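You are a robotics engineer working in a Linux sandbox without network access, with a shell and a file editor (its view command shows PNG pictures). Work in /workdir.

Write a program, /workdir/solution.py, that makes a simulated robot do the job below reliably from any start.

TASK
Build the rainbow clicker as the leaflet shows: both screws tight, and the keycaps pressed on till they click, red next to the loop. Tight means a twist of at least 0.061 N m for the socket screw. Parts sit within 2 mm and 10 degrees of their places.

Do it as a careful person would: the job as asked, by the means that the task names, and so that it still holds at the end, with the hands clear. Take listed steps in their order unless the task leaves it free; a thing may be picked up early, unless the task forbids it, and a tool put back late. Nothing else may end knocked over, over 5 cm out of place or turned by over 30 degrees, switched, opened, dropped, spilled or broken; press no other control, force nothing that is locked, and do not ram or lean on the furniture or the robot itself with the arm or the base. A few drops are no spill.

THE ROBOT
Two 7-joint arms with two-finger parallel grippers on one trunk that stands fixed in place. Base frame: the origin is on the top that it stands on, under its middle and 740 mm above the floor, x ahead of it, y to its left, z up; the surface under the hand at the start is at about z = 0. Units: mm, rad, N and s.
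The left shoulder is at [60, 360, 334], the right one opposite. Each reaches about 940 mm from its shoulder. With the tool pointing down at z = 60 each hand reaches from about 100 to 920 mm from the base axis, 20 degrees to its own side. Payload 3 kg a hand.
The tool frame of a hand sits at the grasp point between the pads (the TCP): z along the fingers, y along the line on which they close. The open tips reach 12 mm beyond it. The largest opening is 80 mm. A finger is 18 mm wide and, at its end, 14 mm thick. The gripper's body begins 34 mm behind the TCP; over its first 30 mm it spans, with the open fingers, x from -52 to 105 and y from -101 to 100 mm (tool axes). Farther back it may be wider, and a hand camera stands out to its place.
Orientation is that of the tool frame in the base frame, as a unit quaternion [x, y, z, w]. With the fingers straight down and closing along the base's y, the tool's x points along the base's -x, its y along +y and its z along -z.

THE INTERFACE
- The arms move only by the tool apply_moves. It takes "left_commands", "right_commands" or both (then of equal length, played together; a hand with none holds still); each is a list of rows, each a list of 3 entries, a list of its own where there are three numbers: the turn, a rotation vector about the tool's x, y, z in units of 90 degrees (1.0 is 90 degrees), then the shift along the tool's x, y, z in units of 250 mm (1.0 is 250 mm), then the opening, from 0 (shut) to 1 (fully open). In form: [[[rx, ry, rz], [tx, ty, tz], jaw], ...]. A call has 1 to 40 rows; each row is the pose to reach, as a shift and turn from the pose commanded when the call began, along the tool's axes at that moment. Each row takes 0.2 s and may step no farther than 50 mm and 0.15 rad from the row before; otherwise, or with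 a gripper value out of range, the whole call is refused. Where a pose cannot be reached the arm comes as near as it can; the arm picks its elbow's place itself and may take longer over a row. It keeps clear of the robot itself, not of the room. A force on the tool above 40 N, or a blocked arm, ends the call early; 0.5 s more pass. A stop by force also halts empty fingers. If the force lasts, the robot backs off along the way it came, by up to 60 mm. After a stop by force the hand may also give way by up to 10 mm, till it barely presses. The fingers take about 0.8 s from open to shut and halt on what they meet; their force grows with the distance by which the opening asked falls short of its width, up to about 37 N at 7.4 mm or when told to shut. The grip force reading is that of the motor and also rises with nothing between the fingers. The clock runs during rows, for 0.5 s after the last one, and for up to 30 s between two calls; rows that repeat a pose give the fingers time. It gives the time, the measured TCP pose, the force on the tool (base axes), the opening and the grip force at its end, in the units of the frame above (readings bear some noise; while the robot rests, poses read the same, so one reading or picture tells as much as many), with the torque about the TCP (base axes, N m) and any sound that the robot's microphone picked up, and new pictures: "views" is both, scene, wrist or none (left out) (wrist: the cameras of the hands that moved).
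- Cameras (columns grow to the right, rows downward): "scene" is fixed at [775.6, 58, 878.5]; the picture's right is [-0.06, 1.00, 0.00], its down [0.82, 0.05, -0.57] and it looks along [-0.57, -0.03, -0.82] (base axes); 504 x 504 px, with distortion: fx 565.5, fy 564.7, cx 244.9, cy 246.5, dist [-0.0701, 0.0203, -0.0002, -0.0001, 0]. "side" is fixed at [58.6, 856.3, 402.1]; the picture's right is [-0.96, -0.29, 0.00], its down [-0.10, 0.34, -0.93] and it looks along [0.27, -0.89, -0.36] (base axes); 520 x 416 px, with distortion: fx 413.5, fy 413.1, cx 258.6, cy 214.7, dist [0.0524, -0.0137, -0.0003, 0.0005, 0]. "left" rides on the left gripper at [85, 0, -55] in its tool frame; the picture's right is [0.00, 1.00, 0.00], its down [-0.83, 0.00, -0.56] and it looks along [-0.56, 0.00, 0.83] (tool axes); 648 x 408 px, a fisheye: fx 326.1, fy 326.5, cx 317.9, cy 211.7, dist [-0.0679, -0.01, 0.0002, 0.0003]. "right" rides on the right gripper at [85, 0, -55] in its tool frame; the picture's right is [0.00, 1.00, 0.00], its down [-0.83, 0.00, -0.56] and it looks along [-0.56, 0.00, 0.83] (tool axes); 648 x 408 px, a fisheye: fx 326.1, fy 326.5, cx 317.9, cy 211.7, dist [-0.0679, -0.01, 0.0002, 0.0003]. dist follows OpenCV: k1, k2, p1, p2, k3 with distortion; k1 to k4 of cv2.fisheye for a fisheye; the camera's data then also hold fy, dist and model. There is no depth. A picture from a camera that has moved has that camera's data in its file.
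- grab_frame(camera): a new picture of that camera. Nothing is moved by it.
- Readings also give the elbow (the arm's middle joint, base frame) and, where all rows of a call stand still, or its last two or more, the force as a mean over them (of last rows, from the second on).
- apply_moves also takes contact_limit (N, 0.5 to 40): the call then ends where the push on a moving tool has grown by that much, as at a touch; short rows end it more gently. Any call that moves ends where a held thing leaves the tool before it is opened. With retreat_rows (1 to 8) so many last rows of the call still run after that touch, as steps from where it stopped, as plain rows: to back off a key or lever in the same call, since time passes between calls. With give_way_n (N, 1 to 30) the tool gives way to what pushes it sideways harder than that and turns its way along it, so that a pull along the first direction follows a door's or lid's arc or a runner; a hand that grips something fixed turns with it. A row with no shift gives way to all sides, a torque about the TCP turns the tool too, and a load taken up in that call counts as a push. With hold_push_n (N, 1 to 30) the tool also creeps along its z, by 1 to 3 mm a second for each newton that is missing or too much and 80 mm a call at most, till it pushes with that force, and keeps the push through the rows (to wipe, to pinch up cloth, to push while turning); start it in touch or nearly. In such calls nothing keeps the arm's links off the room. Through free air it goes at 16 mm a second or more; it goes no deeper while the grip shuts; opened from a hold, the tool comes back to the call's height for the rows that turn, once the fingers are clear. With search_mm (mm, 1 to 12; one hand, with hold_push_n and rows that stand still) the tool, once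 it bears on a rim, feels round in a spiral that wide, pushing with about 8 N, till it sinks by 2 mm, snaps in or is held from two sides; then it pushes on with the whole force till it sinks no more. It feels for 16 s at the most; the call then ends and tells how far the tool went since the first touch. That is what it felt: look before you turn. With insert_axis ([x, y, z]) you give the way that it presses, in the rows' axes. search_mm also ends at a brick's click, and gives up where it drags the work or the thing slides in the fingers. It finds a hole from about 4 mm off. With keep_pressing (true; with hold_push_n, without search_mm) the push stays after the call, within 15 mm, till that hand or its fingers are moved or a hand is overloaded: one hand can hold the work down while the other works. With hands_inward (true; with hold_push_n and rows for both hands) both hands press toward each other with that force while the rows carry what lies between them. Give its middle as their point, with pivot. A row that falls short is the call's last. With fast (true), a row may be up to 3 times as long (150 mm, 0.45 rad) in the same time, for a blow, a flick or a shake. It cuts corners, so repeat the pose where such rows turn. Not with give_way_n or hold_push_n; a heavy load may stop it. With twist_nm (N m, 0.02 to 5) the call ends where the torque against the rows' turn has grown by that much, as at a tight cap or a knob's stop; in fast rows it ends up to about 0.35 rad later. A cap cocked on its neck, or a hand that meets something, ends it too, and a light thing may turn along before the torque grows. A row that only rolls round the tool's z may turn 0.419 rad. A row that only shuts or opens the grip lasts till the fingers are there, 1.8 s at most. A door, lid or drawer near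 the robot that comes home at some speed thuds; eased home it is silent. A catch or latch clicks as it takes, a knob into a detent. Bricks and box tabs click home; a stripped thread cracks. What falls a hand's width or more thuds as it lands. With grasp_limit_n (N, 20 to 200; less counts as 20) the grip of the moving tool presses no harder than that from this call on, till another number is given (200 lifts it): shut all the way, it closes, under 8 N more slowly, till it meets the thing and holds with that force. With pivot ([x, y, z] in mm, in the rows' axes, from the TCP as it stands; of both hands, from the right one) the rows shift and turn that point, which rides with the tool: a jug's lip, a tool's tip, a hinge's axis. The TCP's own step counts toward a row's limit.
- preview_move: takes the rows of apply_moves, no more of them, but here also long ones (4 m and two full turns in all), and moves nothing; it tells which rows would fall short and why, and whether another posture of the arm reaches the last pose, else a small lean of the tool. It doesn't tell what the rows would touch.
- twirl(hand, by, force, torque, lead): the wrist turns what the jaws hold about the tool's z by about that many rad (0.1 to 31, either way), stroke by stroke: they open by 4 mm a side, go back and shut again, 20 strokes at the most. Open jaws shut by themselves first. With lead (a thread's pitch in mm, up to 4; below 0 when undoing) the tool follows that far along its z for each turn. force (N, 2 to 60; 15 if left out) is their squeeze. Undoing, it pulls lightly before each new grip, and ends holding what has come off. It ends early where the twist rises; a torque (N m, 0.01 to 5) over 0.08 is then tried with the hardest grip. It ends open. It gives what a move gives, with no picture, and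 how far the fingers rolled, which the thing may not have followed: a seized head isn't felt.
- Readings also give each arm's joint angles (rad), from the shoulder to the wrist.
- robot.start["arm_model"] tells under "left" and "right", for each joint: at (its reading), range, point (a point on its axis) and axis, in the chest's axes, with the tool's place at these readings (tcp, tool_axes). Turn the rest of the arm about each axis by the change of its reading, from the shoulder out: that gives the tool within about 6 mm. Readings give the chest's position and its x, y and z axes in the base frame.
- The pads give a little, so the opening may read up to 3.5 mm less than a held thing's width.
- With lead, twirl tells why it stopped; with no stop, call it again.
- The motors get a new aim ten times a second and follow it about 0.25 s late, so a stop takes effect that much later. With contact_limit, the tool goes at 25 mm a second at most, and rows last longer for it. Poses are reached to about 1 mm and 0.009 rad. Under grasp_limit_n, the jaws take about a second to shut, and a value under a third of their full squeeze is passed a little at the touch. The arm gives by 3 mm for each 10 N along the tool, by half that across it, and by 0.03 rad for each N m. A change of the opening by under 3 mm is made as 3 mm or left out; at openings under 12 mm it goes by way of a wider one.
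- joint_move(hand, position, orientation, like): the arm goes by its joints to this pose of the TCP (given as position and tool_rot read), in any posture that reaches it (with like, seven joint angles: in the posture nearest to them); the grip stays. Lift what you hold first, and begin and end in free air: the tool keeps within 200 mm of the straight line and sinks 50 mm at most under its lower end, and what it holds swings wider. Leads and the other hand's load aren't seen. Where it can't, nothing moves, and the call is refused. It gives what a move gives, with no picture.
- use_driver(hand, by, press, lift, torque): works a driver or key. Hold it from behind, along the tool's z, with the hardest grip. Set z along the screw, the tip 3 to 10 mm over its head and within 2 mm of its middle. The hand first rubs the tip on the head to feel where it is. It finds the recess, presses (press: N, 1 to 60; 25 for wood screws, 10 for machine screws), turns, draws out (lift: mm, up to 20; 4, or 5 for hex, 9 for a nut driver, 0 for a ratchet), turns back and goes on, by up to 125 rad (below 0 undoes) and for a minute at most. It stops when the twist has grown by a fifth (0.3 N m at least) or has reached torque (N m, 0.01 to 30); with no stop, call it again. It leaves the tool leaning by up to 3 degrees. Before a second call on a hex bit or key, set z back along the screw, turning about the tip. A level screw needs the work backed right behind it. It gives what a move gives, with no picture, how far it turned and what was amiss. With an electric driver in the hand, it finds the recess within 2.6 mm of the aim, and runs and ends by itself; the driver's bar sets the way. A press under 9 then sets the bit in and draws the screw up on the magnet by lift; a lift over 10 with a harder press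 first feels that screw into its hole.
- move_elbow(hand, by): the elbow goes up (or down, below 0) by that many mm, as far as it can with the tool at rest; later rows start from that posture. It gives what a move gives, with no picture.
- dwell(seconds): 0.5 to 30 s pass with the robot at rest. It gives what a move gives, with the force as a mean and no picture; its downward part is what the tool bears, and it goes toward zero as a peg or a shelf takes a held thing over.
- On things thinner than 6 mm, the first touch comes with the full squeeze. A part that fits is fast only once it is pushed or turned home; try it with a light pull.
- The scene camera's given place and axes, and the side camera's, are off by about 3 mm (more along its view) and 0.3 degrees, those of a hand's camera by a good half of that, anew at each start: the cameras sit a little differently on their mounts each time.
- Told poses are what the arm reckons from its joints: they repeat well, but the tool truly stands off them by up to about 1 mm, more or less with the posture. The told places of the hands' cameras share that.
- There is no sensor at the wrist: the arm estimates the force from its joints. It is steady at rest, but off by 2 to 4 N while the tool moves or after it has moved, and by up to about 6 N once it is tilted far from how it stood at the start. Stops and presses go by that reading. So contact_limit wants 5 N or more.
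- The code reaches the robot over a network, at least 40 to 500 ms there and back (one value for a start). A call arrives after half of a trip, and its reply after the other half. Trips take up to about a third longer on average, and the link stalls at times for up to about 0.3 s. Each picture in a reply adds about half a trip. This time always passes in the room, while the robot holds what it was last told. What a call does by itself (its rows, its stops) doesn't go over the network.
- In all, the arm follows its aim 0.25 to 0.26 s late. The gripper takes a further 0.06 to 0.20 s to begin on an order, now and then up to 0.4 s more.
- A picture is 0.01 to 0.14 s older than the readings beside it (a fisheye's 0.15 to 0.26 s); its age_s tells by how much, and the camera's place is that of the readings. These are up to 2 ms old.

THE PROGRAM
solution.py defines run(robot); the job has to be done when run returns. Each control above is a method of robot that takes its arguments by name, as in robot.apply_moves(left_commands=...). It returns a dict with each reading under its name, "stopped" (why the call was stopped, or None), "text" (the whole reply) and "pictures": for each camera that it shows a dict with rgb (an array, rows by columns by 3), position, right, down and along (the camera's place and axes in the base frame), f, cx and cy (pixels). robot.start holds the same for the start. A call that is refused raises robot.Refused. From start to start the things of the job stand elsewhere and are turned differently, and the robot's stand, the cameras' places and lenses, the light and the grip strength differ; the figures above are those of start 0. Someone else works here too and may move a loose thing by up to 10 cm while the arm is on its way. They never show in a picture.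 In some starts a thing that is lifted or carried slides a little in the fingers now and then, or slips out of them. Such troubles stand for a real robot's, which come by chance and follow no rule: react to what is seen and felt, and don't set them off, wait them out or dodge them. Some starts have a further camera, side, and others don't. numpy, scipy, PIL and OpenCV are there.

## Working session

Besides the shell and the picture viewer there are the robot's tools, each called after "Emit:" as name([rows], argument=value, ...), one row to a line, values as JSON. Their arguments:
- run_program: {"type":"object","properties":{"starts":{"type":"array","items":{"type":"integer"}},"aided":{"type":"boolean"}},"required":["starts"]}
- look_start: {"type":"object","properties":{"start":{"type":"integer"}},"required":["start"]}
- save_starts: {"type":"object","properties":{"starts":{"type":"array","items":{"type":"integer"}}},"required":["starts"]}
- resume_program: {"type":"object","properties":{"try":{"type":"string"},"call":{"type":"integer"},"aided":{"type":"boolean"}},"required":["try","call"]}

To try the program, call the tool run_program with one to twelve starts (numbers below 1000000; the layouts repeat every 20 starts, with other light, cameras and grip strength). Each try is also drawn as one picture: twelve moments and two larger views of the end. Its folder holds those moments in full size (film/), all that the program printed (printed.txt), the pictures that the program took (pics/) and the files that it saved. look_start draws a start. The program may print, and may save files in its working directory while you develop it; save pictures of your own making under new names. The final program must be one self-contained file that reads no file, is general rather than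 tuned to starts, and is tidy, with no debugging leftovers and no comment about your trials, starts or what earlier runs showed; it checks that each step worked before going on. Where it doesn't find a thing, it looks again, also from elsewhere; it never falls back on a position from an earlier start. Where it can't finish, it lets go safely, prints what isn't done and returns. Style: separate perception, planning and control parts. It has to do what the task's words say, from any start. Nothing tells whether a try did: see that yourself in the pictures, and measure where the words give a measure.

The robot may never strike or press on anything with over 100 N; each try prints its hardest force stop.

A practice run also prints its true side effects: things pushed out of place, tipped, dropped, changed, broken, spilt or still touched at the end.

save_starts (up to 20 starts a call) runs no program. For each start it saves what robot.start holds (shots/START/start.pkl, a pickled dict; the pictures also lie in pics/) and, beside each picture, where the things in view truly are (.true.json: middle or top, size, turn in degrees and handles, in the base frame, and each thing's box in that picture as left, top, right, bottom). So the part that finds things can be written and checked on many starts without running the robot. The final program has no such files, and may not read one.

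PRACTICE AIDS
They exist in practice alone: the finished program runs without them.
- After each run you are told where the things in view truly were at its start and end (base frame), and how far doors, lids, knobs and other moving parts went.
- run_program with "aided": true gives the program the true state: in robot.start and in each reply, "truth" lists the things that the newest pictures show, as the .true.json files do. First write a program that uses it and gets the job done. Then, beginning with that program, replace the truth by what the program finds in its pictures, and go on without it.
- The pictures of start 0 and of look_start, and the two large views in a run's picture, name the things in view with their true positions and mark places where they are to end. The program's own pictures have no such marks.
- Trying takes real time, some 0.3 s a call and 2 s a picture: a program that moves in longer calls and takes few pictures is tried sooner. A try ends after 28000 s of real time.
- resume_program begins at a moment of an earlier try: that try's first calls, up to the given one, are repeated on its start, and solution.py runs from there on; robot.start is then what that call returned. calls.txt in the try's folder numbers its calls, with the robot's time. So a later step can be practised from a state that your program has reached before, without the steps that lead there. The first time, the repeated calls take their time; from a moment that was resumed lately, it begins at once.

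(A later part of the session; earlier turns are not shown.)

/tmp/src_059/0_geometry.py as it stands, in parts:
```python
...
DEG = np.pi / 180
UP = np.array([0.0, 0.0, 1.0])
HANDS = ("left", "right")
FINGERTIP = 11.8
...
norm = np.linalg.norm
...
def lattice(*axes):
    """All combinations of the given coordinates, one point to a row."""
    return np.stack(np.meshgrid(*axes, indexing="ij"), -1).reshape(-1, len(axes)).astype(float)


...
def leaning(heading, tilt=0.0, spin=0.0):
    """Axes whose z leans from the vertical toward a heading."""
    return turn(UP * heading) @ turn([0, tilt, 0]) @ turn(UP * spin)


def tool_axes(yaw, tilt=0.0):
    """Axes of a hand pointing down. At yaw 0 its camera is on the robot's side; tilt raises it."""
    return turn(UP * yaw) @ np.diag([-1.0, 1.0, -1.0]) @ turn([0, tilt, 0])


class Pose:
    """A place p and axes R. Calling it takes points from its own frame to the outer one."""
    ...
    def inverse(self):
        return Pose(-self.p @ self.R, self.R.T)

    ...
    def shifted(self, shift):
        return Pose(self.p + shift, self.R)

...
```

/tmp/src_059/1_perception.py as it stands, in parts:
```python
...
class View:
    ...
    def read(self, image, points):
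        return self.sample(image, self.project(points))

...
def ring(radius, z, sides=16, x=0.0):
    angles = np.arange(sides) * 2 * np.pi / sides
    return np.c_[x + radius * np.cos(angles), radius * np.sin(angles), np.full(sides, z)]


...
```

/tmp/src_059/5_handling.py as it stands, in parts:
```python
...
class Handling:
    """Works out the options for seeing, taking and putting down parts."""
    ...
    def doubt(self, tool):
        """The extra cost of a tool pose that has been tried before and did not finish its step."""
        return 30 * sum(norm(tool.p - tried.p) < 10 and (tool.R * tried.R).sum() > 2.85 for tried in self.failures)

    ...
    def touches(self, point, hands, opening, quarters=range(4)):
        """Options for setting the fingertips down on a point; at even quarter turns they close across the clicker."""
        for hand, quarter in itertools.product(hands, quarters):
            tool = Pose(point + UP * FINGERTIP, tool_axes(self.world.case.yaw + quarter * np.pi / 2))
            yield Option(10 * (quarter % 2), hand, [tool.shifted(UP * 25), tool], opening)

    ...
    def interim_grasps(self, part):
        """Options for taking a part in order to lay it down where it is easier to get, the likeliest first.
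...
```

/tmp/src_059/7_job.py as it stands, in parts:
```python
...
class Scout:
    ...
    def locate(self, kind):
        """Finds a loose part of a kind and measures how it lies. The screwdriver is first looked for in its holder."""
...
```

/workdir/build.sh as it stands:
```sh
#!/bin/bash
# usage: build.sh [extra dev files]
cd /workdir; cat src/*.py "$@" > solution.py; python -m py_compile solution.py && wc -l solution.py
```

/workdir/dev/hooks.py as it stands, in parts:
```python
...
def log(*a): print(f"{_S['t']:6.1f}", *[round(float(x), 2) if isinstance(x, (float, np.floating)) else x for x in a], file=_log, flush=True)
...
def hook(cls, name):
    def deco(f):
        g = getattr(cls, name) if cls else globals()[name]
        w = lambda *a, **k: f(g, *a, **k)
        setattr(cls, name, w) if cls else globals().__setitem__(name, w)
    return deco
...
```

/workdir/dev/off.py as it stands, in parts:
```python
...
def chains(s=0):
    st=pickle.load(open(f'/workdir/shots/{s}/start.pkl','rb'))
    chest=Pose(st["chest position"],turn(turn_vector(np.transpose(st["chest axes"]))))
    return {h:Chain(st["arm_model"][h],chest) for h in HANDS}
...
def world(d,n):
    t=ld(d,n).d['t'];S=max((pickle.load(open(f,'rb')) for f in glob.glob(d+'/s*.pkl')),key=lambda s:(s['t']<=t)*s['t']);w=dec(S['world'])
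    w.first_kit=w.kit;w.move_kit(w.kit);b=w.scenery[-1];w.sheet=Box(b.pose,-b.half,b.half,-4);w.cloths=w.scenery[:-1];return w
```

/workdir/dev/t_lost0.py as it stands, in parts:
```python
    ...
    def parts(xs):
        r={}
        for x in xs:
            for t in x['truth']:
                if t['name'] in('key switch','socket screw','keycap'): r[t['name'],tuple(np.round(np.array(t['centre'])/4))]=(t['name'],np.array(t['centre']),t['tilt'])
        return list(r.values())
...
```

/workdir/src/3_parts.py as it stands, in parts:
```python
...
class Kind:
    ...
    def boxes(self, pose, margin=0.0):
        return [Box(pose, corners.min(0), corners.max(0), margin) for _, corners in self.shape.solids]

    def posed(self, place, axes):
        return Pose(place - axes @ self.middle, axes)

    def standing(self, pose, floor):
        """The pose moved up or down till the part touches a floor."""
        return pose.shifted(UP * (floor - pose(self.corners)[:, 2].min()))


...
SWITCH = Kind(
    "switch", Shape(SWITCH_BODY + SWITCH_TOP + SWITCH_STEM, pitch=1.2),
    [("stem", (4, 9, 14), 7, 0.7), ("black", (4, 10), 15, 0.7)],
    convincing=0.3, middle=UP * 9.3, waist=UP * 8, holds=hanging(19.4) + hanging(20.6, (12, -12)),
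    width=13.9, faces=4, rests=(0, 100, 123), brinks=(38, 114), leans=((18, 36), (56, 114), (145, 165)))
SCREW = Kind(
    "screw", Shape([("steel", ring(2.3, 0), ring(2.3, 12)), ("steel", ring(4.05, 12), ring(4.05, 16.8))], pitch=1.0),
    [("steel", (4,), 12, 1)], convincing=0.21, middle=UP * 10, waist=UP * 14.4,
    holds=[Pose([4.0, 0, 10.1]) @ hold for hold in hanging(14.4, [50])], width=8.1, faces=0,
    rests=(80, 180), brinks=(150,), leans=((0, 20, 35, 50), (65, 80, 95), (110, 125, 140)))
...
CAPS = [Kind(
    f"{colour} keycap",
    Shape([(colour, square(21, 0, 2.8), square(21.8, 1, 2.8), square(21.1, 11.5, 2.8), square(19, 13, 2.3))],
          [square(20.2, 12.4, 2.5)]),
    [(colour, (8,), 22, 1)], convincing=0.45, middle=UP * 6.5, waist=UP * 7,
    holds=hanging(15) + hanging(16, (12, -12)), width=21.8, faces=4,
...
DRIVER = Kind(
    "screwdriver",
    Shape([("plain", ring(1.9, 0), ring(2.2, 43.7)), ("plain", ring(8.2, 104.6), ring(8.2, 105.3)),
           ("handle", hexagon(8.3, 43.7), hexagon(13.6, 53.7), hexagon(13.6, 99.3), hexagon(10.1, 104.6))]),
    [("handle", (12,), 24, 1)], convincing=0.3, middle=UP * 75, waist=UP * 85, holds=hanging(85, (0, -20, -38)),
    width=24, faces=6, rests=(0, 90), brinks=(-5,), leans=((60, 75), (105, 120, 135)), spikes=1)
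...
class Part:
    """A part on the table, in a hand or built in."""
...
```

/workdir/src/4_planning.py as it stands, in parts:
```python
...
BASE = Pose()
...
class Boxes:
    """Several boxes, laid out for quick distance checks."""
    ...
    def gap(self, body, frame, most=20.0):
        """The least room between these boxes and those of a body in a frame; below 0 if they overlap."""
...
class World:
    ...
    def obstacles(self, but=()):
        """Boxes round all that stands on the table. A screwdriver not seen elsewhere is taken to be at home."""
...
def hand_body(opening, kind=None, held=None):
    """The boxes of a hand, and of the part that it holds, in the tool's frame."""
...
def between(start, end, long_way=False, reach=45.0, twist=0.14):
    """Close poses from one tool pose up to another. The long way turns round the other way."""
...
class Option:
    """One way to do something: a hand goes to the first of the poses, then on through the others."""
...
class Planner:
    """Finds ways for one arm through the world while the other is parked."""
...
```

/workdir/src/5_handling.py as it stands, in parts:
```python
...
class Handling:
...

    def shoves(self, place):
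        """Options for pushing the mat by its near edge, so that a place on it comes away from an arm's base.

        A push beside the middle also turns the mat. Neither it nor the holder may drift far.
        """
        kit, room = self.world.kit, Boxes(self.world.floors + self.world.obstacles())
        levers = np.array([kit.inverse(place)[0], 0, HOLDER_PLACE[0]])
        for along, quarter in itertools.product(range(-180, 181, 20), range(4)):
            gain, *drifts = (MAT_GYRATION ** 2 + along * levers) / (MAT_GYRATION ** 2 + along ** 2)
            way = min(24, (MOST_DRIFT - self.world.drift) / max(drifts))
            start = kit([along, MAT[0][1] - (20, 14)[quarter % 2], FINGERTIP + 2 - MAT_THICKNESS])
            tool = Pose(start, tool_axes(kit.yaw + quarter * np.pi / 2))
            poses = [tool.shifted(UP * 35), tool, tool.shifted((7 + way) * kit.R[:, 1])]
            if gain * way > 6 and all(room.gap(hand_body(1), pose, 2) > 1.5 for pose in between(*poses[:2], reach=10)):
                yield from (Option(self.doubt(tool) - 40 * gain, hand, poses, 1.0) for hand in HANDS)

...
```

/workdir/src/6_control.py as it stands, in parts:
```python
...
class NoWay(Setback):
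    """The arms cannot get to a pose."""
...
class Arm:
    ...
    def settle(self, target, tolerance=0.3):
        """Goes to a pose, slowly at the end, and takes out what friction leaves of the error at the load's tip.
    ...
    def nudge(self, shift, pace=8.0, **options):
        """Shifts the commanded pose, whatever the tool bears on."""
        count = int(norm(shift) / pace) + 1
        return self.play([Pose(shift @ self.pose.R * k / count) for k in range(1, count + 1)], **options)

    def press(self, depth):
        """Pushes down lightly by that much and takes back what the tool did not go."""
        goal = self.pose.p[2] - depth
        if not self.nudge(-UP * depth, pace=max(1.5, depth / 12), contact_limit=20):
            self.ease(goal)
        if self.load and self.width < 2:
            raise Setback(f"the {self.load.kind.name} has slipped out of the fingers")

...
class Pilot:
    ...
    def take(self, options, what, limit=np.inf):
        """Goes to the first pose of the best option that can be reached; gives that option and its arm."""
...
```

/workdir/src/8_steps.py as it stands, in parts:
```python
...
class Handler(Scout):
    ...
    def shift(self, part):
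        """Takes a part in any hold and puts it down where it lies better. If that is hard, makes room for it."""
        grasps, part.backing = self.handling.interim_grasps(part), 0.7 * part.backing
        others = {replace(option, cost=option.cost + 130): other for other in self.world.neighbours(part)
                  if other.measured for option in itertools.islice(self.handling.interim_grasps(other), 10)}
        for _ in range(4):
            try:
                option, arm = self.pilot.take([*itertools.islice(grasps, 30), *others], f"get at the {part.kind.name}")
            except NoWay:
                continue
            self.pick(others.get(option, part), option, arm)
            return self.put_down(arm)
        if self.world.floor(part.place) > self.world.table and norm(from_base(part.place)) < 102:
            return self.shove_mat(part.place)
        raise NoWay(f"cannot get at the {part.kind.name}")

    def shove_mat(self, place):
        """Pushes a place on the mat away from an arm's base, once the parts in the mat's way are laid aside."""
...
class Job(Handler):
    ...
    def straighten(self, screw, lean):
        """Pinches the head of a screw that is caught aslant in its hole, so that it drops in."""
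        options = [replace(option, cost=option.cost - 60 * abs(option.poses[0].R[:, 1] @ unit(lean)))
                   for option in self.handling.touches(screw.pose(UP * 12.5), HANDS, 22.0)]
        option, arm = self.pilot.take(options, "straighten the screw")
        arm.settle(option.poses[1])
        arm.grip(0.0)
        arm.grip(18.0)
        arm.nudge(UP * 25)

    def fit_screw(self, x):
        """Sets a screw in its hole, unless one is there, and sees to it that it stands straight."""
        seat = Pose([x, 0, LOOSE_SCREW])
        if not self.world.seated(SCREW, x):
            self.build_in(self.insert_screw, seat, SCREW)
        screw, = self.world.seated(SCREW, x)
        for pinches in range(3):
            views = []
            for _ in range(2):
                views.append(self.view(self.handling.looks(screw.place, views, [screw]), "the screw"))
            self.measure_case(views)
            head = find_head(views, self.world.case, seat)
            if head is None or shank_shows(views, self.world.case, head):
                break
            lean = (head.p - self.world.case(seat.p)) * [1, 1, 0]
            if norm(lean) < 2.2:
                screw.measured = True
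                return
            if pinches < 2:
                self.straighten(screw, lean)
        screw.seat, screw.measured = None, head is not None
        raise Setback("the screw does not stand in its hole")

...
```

View /workdir/pics/a.png

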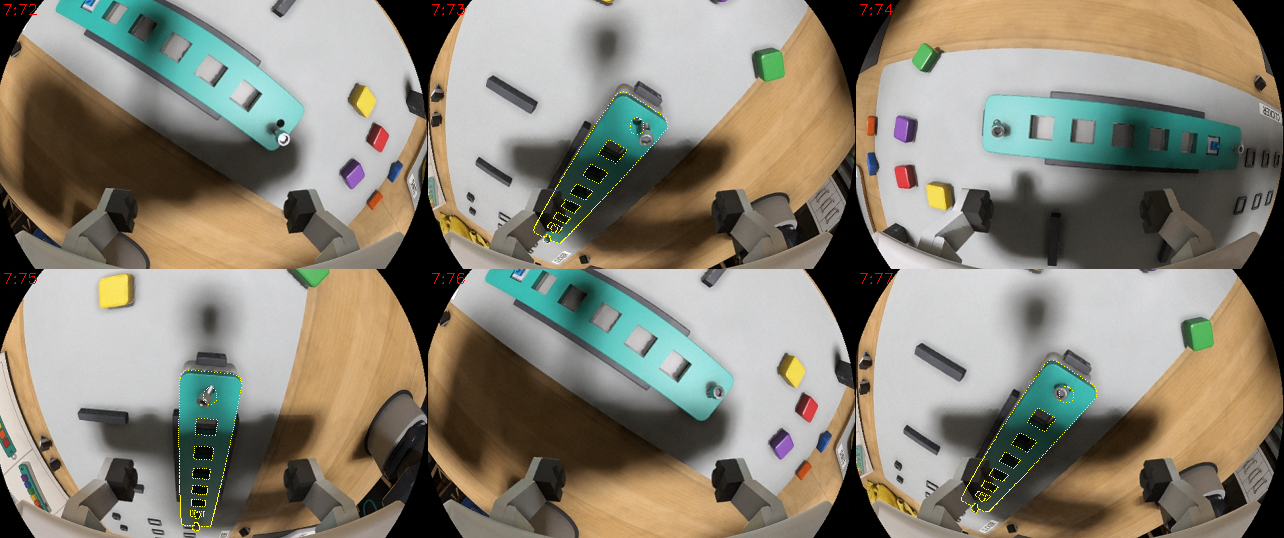

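```bash
cd /workdir && sed -n 1,200p src/0_geometry.py | grep -n -A14 "def finger_boxes"; cat > /tmp/e.py <<'E'
import sys;sys.path.insert(0,'dev');from ed import *
rep('''        for pinches in range(3):
''','''        for pinches in range(6):
''')
rep('''            if pinches < 2:
''','''            if pinches < 5:
''')
rep('''self.handling.touches(screw.pose(UP * 12.5), HANDS, 22.0)]''','''self.handling.touches(screw.pose(UP * 12.5), HANDS, 22.0, np.arange(0, 4, 0.5))]''')
E
python /tmp/e.py; ./build.sh; cat > /tmp/a.py <<'E'
exec(open('/workdir/dev/off.py').read())
import time
w=world('runs/059_start284',58);H=Handling(Planner(chains(4),w));rng=np.random.default_rng(1)
print([(p.kind.name,bool(p.seat)) for p in w.parts])
for p in w.parts: p.held=None
w.parts=[p for p in w.parts if p.seat or p.kind is DRIVER]
bad=[]
for kind,N in ((SCREW,40),(SWITCH,16),(CAPS[0],12)):
    n=0;t=time.time();res=[]
    while n<N:
        at=w.kit([rng.uniform(-135,135),rng.uniform(-45,45),0]);tilt=rng.choice(kind.rests+kind.rests[:1]*(3*(kind is SCREW)))
        pose=kind.standing(kind.posed(at,leaning(rng.uniform(0,6.3),tilt*DEG)),w.kit.p[2])
        g=Boxes(w.obstacles()).gap(Boxes(kind.boxes(BASE)),pose)
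        if not -0.5<g<5: continue
        n+=1;part=Part(kind,pose,1,True,True);w.parts.append(part)
        o=next(H.interim_grasps(part),None);w.parts.remove(part);res.append(o and round(o.cost))
        if not o: bad.append((kind.name,pose.p,pose.R));print('  none',kind.name,w.kit.inverse(part.place).round(),tilt,round((pose.yaw-w.kit.yaw)/DEG))
    print(kind.name,res,time.time()-t)
pickle.dump(bad,open('/tmp/bad.pkl','wb'))
E
python /tmp/a.py
```

```text
148:def finger_boxes(tool, opening):
149-    boxes = []
150-    for side in (-1, 1):
151-        inner = side * opening / 2
152-        boxes += [Box(tool, (-9, inner, -8), (9, inner + side * 14, FINGERTIP)),
153-                  Box(tool, (-10, inner + side * 5, -19), (10, inner + side * 21, -2)),
154-                  Box(tool, (-10.5, inner + side * 5, -33), (10.5, inner + side * 27, -13))]
155-    return boxes
156-
157-
158-def palm_box(tool):
159-    return Box(tool, (-19, -101, -62), (19, 101, -32), 1)
160-
161-
2927 solution.py
Still running in the background as job /tmp/bash_jobs.1000/8884b53560a2 (pid 8865).
```

```bash
cd /workdir && cat /tmp/bash_jobs.1000/8884b53560a2/stdout | tail -30; ps aux | grep a.py | head -3
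```

```text
148:def finger_boxes(tool, opening):
149-    boxes = []
150-    for side in (-1, 1):
151-        inner = side * opening / 2
152-        boxes += [Box(tool, (-9, inner, -8), (9, inner + side * 14, FINGERTIP)),
153-                  Box(tool, (-10, inner + side * 5, -19), (10, inner + side * 21, -2)),
154-                  Box(tool, (-10.5, inner + side * 5, -33), (10.5, inner + side * 27, -13))]
155-    return boxes
156-
157-
158-def palm_box(tool):
159-    return Box(tool, (-19, -101, -62), (19, 101, -32), 1)
160-
161-
2927 solution.py
agent     8897  0.0  0.0   4320  2628 ?        S    01:58   0:00 grep a.py
```

```bash
cd /workdir && cat > /tmp/e.py <<'E'
import sys;sys.path.insert(0,'dev');from ed import *
rep('''    def shoves(self, place):
''','''    def drags(self, part):
        """Options for setting the shut fingertips on a part that no grasp reaches, and drawing it into the open."""
        room, body = Boxes(self.world.obstacles([part])), Boxes(part.kind.boxes(BASE))
        corners = part.pose(part.kind.corners)
        top = corners[corners[:, 2] > corners[:, 2].max() - 1].mean(0)
        way = max(ring(20, 0), key=lambda way: sum(room.gap(body, part.pose.shifted(way / k)) * k for k in (1, 2, 4)))
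        for yaw, *aside in lattice(self.world.kit.yaw + np.arange(0, 360, 45) * DEG, [0, -4, 4, -8, 8], [0, -7, 7], [0]):
            tool = Pose(top + UP * FINGERTIP, tool_axes(yaw)) @ Pose(aside)
            poses = [tool.shifted(UP * 35), tool, tool.shifted(way)]
            path = between(*poses[:2], reach=6) + between(*poses[1:], reach=6)
            gap = min(room.gap(hand_body(1), pose, 2) for pose in path)
            if gap > 0.3:
                yield from (Option(norm(aside) - 4 * gap + self.doubt(tool), hand, poses, 1.0) for hand in HANDS)

    def shoves(self, place):
''')
rep('''        raise NoWay(f"cannot get at the {part.kind.name}")

''','''        self.drag_out(part)

    def drag_out(self, part):
        option, arm = self.pilot.take(self.handling.drags(part), f"get at the {part.kind.name}")
        _, start, end = option.poses
        self.handling.failures.append(start)
        arm.settle(start.shifted(UP * 2))
        arm.press(4)
        arm.nudge(end.p - start.p - 0.6 * UP, pace=2)
        arm.nudge(UP * 30)
        part.pose, part.flat, part.backing = part.pose.shifted((end.p - start.p) / 2), False, 2.0

''')
E
python /tmp/e.py; sleep 240; cat /tmp/bash_jobs.1000/8884b53560a2/stdout | tail -30 | grep -v "^1[456]"
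```

```text
2927 solution.py
[('red keycap', False), ('orange keycap', False), ('yellow keycap', False), ('green keycap', False), ('blue keycap', False), ('purple keycap', False), ('screw', False), ('screw', False), ('screw', False), ('screw', False), ('switch', True), ('switch', True), ('switch', True), ('switch', True), ('switch', True), ('switch', True), ('top plate', True)]
  none screw [-78.  23.   4.] 80 168
  none screw [-73.  24.   4.] 80 -10
screw [115, 241, 209, 235, 155, 217, 195, 221, 182, 212, 220, 230, 162, 164, 194, 170, 266, 168, 195, 220, 121, 247, 115, 239, None, 212, 121, None, 121, 164, 255, 137, 172, 148, 224, 224, 161, 150, 150, 156] 581.9389760494232
switch [266, 349, 159, 360, 267, 269, 250, 194, 114, 201, 292, 131, 241, 115, 249, 256] 33.18668055534363
red keycap [243, 361, 252, 112, 196, 313, 228, 120, 171, 411, 249, 132] 10.351922273635864
```

```bash
cd /workdir && cat > dev/drag.py <<'E'
# practice only: drags parts
@hook(Job, 'steps')
def _(f, s):
    steps = list(f(s))
    def go(kind):
        for _ in range(3):
            p = s.locate(kind); a = p.place; s.drag_out(p); b = p.place; q = s.locate(kind)
            log('DRAG', kind.name, 2 * (b - a), q.place - a, 'axis', q.pose.R[:, 2], 'mat', s.world.drift)
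    return steps[:1] + [('a', partial(go, SCREW)), ('b', s.find_case_again)]
E
./build.sh dev/hooks.py dev/drag.py; awk 'length>120' src/*.py
```

```text
3126 solution.py
        for yaw, *aside in lattice(self.world.kit.yaw + np.arange(0, 360, 45) * DEG, [0, -4, 4, -8, 8], [0, -7, 7], [0]):
```

Emit:
run_program(starts=[0,7], aided=true)

```text
start 0: the program ran to its end; ended at 304 s after 174 calls; force stops 0; side effects: none; picture: runs/062_start0/film.png
truly, at the start (base frame, mm): key switch middle [167.0, 190.0, 7.0], turned 40.0 degrees; key switch middle [200.0, 234.0, 17.0], turned 102.0 degrees; key switch middle [284.0, 280.0, 17.0], turned -49.0 degrees; key switch middle [480.0, 0.0, 9.0], turned -30.0 degrees; key switch middle [438.0, 57.0, 17.0], turned -90.0 degrees; key switch middle [205.0, 395.0, 9.0], turned 9.0 degrees; top plate middle [362.0, 36.0, 20.0], turned -85.0 degrees; keycap middle [354.0, -165.0, 14.0], turned -75.0 degrees; keycap middle [164.0, -239.0, 6.0], turned 135.0 degrees; keycap middle [382.0, -122.0, 14.0], turned 134.0 degrees; keycap middle [310.0, -105.0, 14.0], turned 29.0 degrees; keycap middle [358.0, -210.0, 14.0], turned -68.0 degrees; keycap middle [224.0, -198.0, 12.0], turned -34.0 degrees; socket screw middle [378.0, 210.0, 11.0], turned -95.0 degrees; socket screw middle [403.0, 140.0, 11.0], turned -94.0 degrees; hex screwdriver middle [427.0, -194.0, 60.0], turned -85.0 degrees
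truly, at the end (base frame, mm): key switch middle [167.0, 190.0, 7.0], turned 40.0 degrees; key switch middle [200.0, 234.0, 17.0], turned 102.0 degrees; key switch middle [284.0, 280.0, 17.0], turned -49.0 degrees; key switch middle [480.0, 0.0, 9.0], turned -30.0 degrees; key switch middle [438.0, 57.0, 17.0], turned -90.0 degrees; key switch middle [205.0, 395.0, 9.0], turned 9.0 degrees; top plate middle [362.0, 36.0, 20.0], turned -85.0 degrees; keycap middle [354.0, -166.0, 14.0], turned -75.0 degrees; keycap middle [164.0, -239.0, 6.0], turned 135.0 degrees; keycap middle [382.0, -122.0, 14.0], turned 134.0 degrees; keycap middle [310.0, -105.0, 14.0], turned 29.0 degrees; keycap middle [358.0, -210.0, 14.0], turned -68.0 degrees; keycap middle [224.0, -199.0, 12.0], turned -34.0 degrees; socket screw middle [360.0, 210.0, 11.0], turned -22.0 degrees; socket screw middle [403.0, 140.0, 11.0], turned -94.0 degrees; yellow t-shirt middle [422.0, 480.0, 33.0], its own corners (two of the hem, then the upper outer ends) [[434.0, 415.0, 1.0], [425.0, 463.0, 1.0], [518.0, 522.0, 1.0], [354.0, 420.0, 1.0]], the middle of its top edge [428.0, 559.0, 1.0], 19% lying open
The clicker is built.

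start 7: the program ran to its end; ended at 267 s after 167 calls; force stops 0; side effects: none; picture: runs/062_start7/film.png
truly, at the start (base frame, mm): key switch middle [241.0, 243.0, 17.0], turned -72.0 degrees; key switch middle [288.0, 385.0, 9.0], turned 133.0 degrees; key switch middle [179.0, 222.0, 6.0], turned -111.0 degrees; key switch middle [461.0, 65.0, 6.0], turned -15.0 degrees; key switch middle [455.0, 25.0, 6.0], turned 46.0 degrees; key switch middle [248.0, 374.0, 9.0], turned -175.0 degrees; top plate middle [339.0, 28.0, 19.0], turned -94.0 degrees; keycap middle [290.0, -170.0, 14.0], turned -85.0 degrees; keycap middle [239.0, -241.0, 11.0], turned -9.0 degrees; keycap middle [303.0, -125.0, 14.0], turned -91.0 degrees; keycap middle [180.0, -144.0, 14.0], turned 52.0 degrees; keycap middle [284.0, -245.0, 12.0], turned -49.0 degrees; keycap middle [244.0, -166.0, 14.0], turned -105.0 degrees; socket screw middle [415.0, 251.0, 11.0], turned -149.0 degrees; socket screw middle [349.0, 209.0, 11.0], turned -92.0 degrees; hex screwdriver middle [366.0, -210.0, 60.0], turned -94.0 degrees
truly, at the end (base frame, mm): key switch middle [241.0, 243.0, 17.0], turned -72.0 degrees; key switch middle [288.0, 385.0, 9.0], turned 133.0 degrees; key switch middle [179.0, 222.0, 6.0], turned -111.0 degrees; key switch middle [461.0, 65.0, 6.0], turned -15.0 degrees; key switch middle [455.0, 25.0, 6.0], turned 46.0 degrees; key switch middle [248.0, 374.0, 9.0], turned -175.0 degrees; top plate middle [340.0, 28.0, 19.0], turned -94.0 degrees; keycap middle [290.0, -170.0, 14.0], turned -85.0 degrees; keycap middle [239.0, -241.0, 11.0], turned -8.0 degrees; keycap middle [303.0, -125.0, 14.0], turned -91.0 degrees; keycap middle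 [180.0, -144.0, 14.0], turned 52.0 degrees; keycap middle [284.0, -245.0, 11.0], turned -49.0 degrees; keycap middle [244.0, -166.0, 14.0], turned -105.0 degrees; socket screw middle [415.0, 251.0, 11.0], turned -149.0 degrees; socket screw middle [358.0, 202.0, 11.0], turned -17.0 degrees; folded yellow t-shirt middle [421.0, -422.0, 38.0], turned -93.0 degrees
The clicker is built.
```

```bash
cd /workdir && grep -h "DRAG\|press\|SETB\|fit_case" runs/062_start*/log.txt | cut -c1-160
```

```text
  87.9     press 6 went 1.8 to 28.68 [-1.1 -0.4 -1.3] 12.0
 106.0     press 6 went 3.1 to 28.48 [1.4 0.2 4.1] 12.5
 148.9     press 4 went 2.9 to 19.61 [ 1.7 -0.6  4.1] 0.0
 164.2 DRAG screw [-18.48   7.65   0.  ] [-9.36  2.14 -0.  ] axis [0.68 0.71 0.17] mat 0.0
 195.0     press 4 went 3.0 to 19.81 [0.1 2.  5.1] 0.0
 215.6 DRAG screw [-18.48   7.65   0.  ] [-7.37  2.85  0.  ] axis [0.5  0.85 0.17] mat 0.0
 249.5     press 4 went 2.6 to 20.21 [-2.6 -1.   4.1] 0.0
 268.9 DRAG screw [ -7.65 -18.48   0.  ] [-1.39 -4.46  0.  ] axis [0.51 0.84 0.17] mat 0.0
 282.7     fit_case v38 [ 0.33 -0.03  0.  ] ag0.51 es0.83
  74.5     press 6 went 2.9 to 28.6 [0.1 0.1 5.8] 12.5
  91.2     press 6 went 2.0 to 28.4 [-1.9  0.8  4. ] 12.2
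 127.9     press 4 went 2.8 to 19.96 [2.2 1.  5.6] 0.0
 149.8 DRAG screw [18.48 -7.65  0.  ] [ 9.17 -7.47  0.  ] axis [0.54 0.82 0.17] mat 0.0
 179.3     press 4 went 2.9 to 19.76 [ 1.3 -1.7  4.4] 0.0
 196.3 DRAG screw [20.  0.  0.] [10.33 -4.45  0.  ] axis [0.2  0.96 0.17] mat 0.0
 218.7     press 4 went 2.3 to 20.16 [ 2.1 -1.6  4.5] 0.0
 235.8 DRAG screw [-7.65 18.48  0.  ] [-10.6    4.51   0.  ] axis [0.71 0.68 0.17] mat 0.0
 247.2     fit_case v38 [ 0.42 -0.27 -0.03] ag0.51 es0.86
```

```bash
cd /workdir && cat > /tmp/e.py <<'E'
import sys;sys.path.insert(0,'dev');from ed import *
rep('''        for yaw, *aside in lattice(self.world.kit.yaw + np.arange(0, 360, 45) * DEG, [0, -4, 4, -8, 8], [0, -7, 7], [0]):
            tool = Pose(top + UP * FINGERTIP, tool_axes(yaw)) @ Pose(aside)
''','''        for yaw, *aside in lattice(np.arange(0, 360, 45) * DEG, [0, -4, 4, -8, 8], [0, -7, 7], [0]):
            tool = Pose(top + UP * FINGERTIP, tool_axes(self.world.kit.yaw + yaw)) @ Pose(aside)
''')
rep('''        part.pose, part.flat, part.backing = part.pose.shifted((end.p - start.p) / 2), False, 2.0
''','''        part.pose, part.flat = part.pose.shifted((end.p - start.p) / 2), False
''')
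E
python /tmp/e.py; ./build.sh; awk 'length>120' src/*.py; python -c "import ast;ast.parse(open('solution.py').read())"; grep -n "open(\|pickle\|truth" solution.py; cp -r src /tmp/src_063; md5sum solution.py
```

```text
2951 solution.py
427a7a8a6aed11681cfdac70b8ae6eea  solution.py
```

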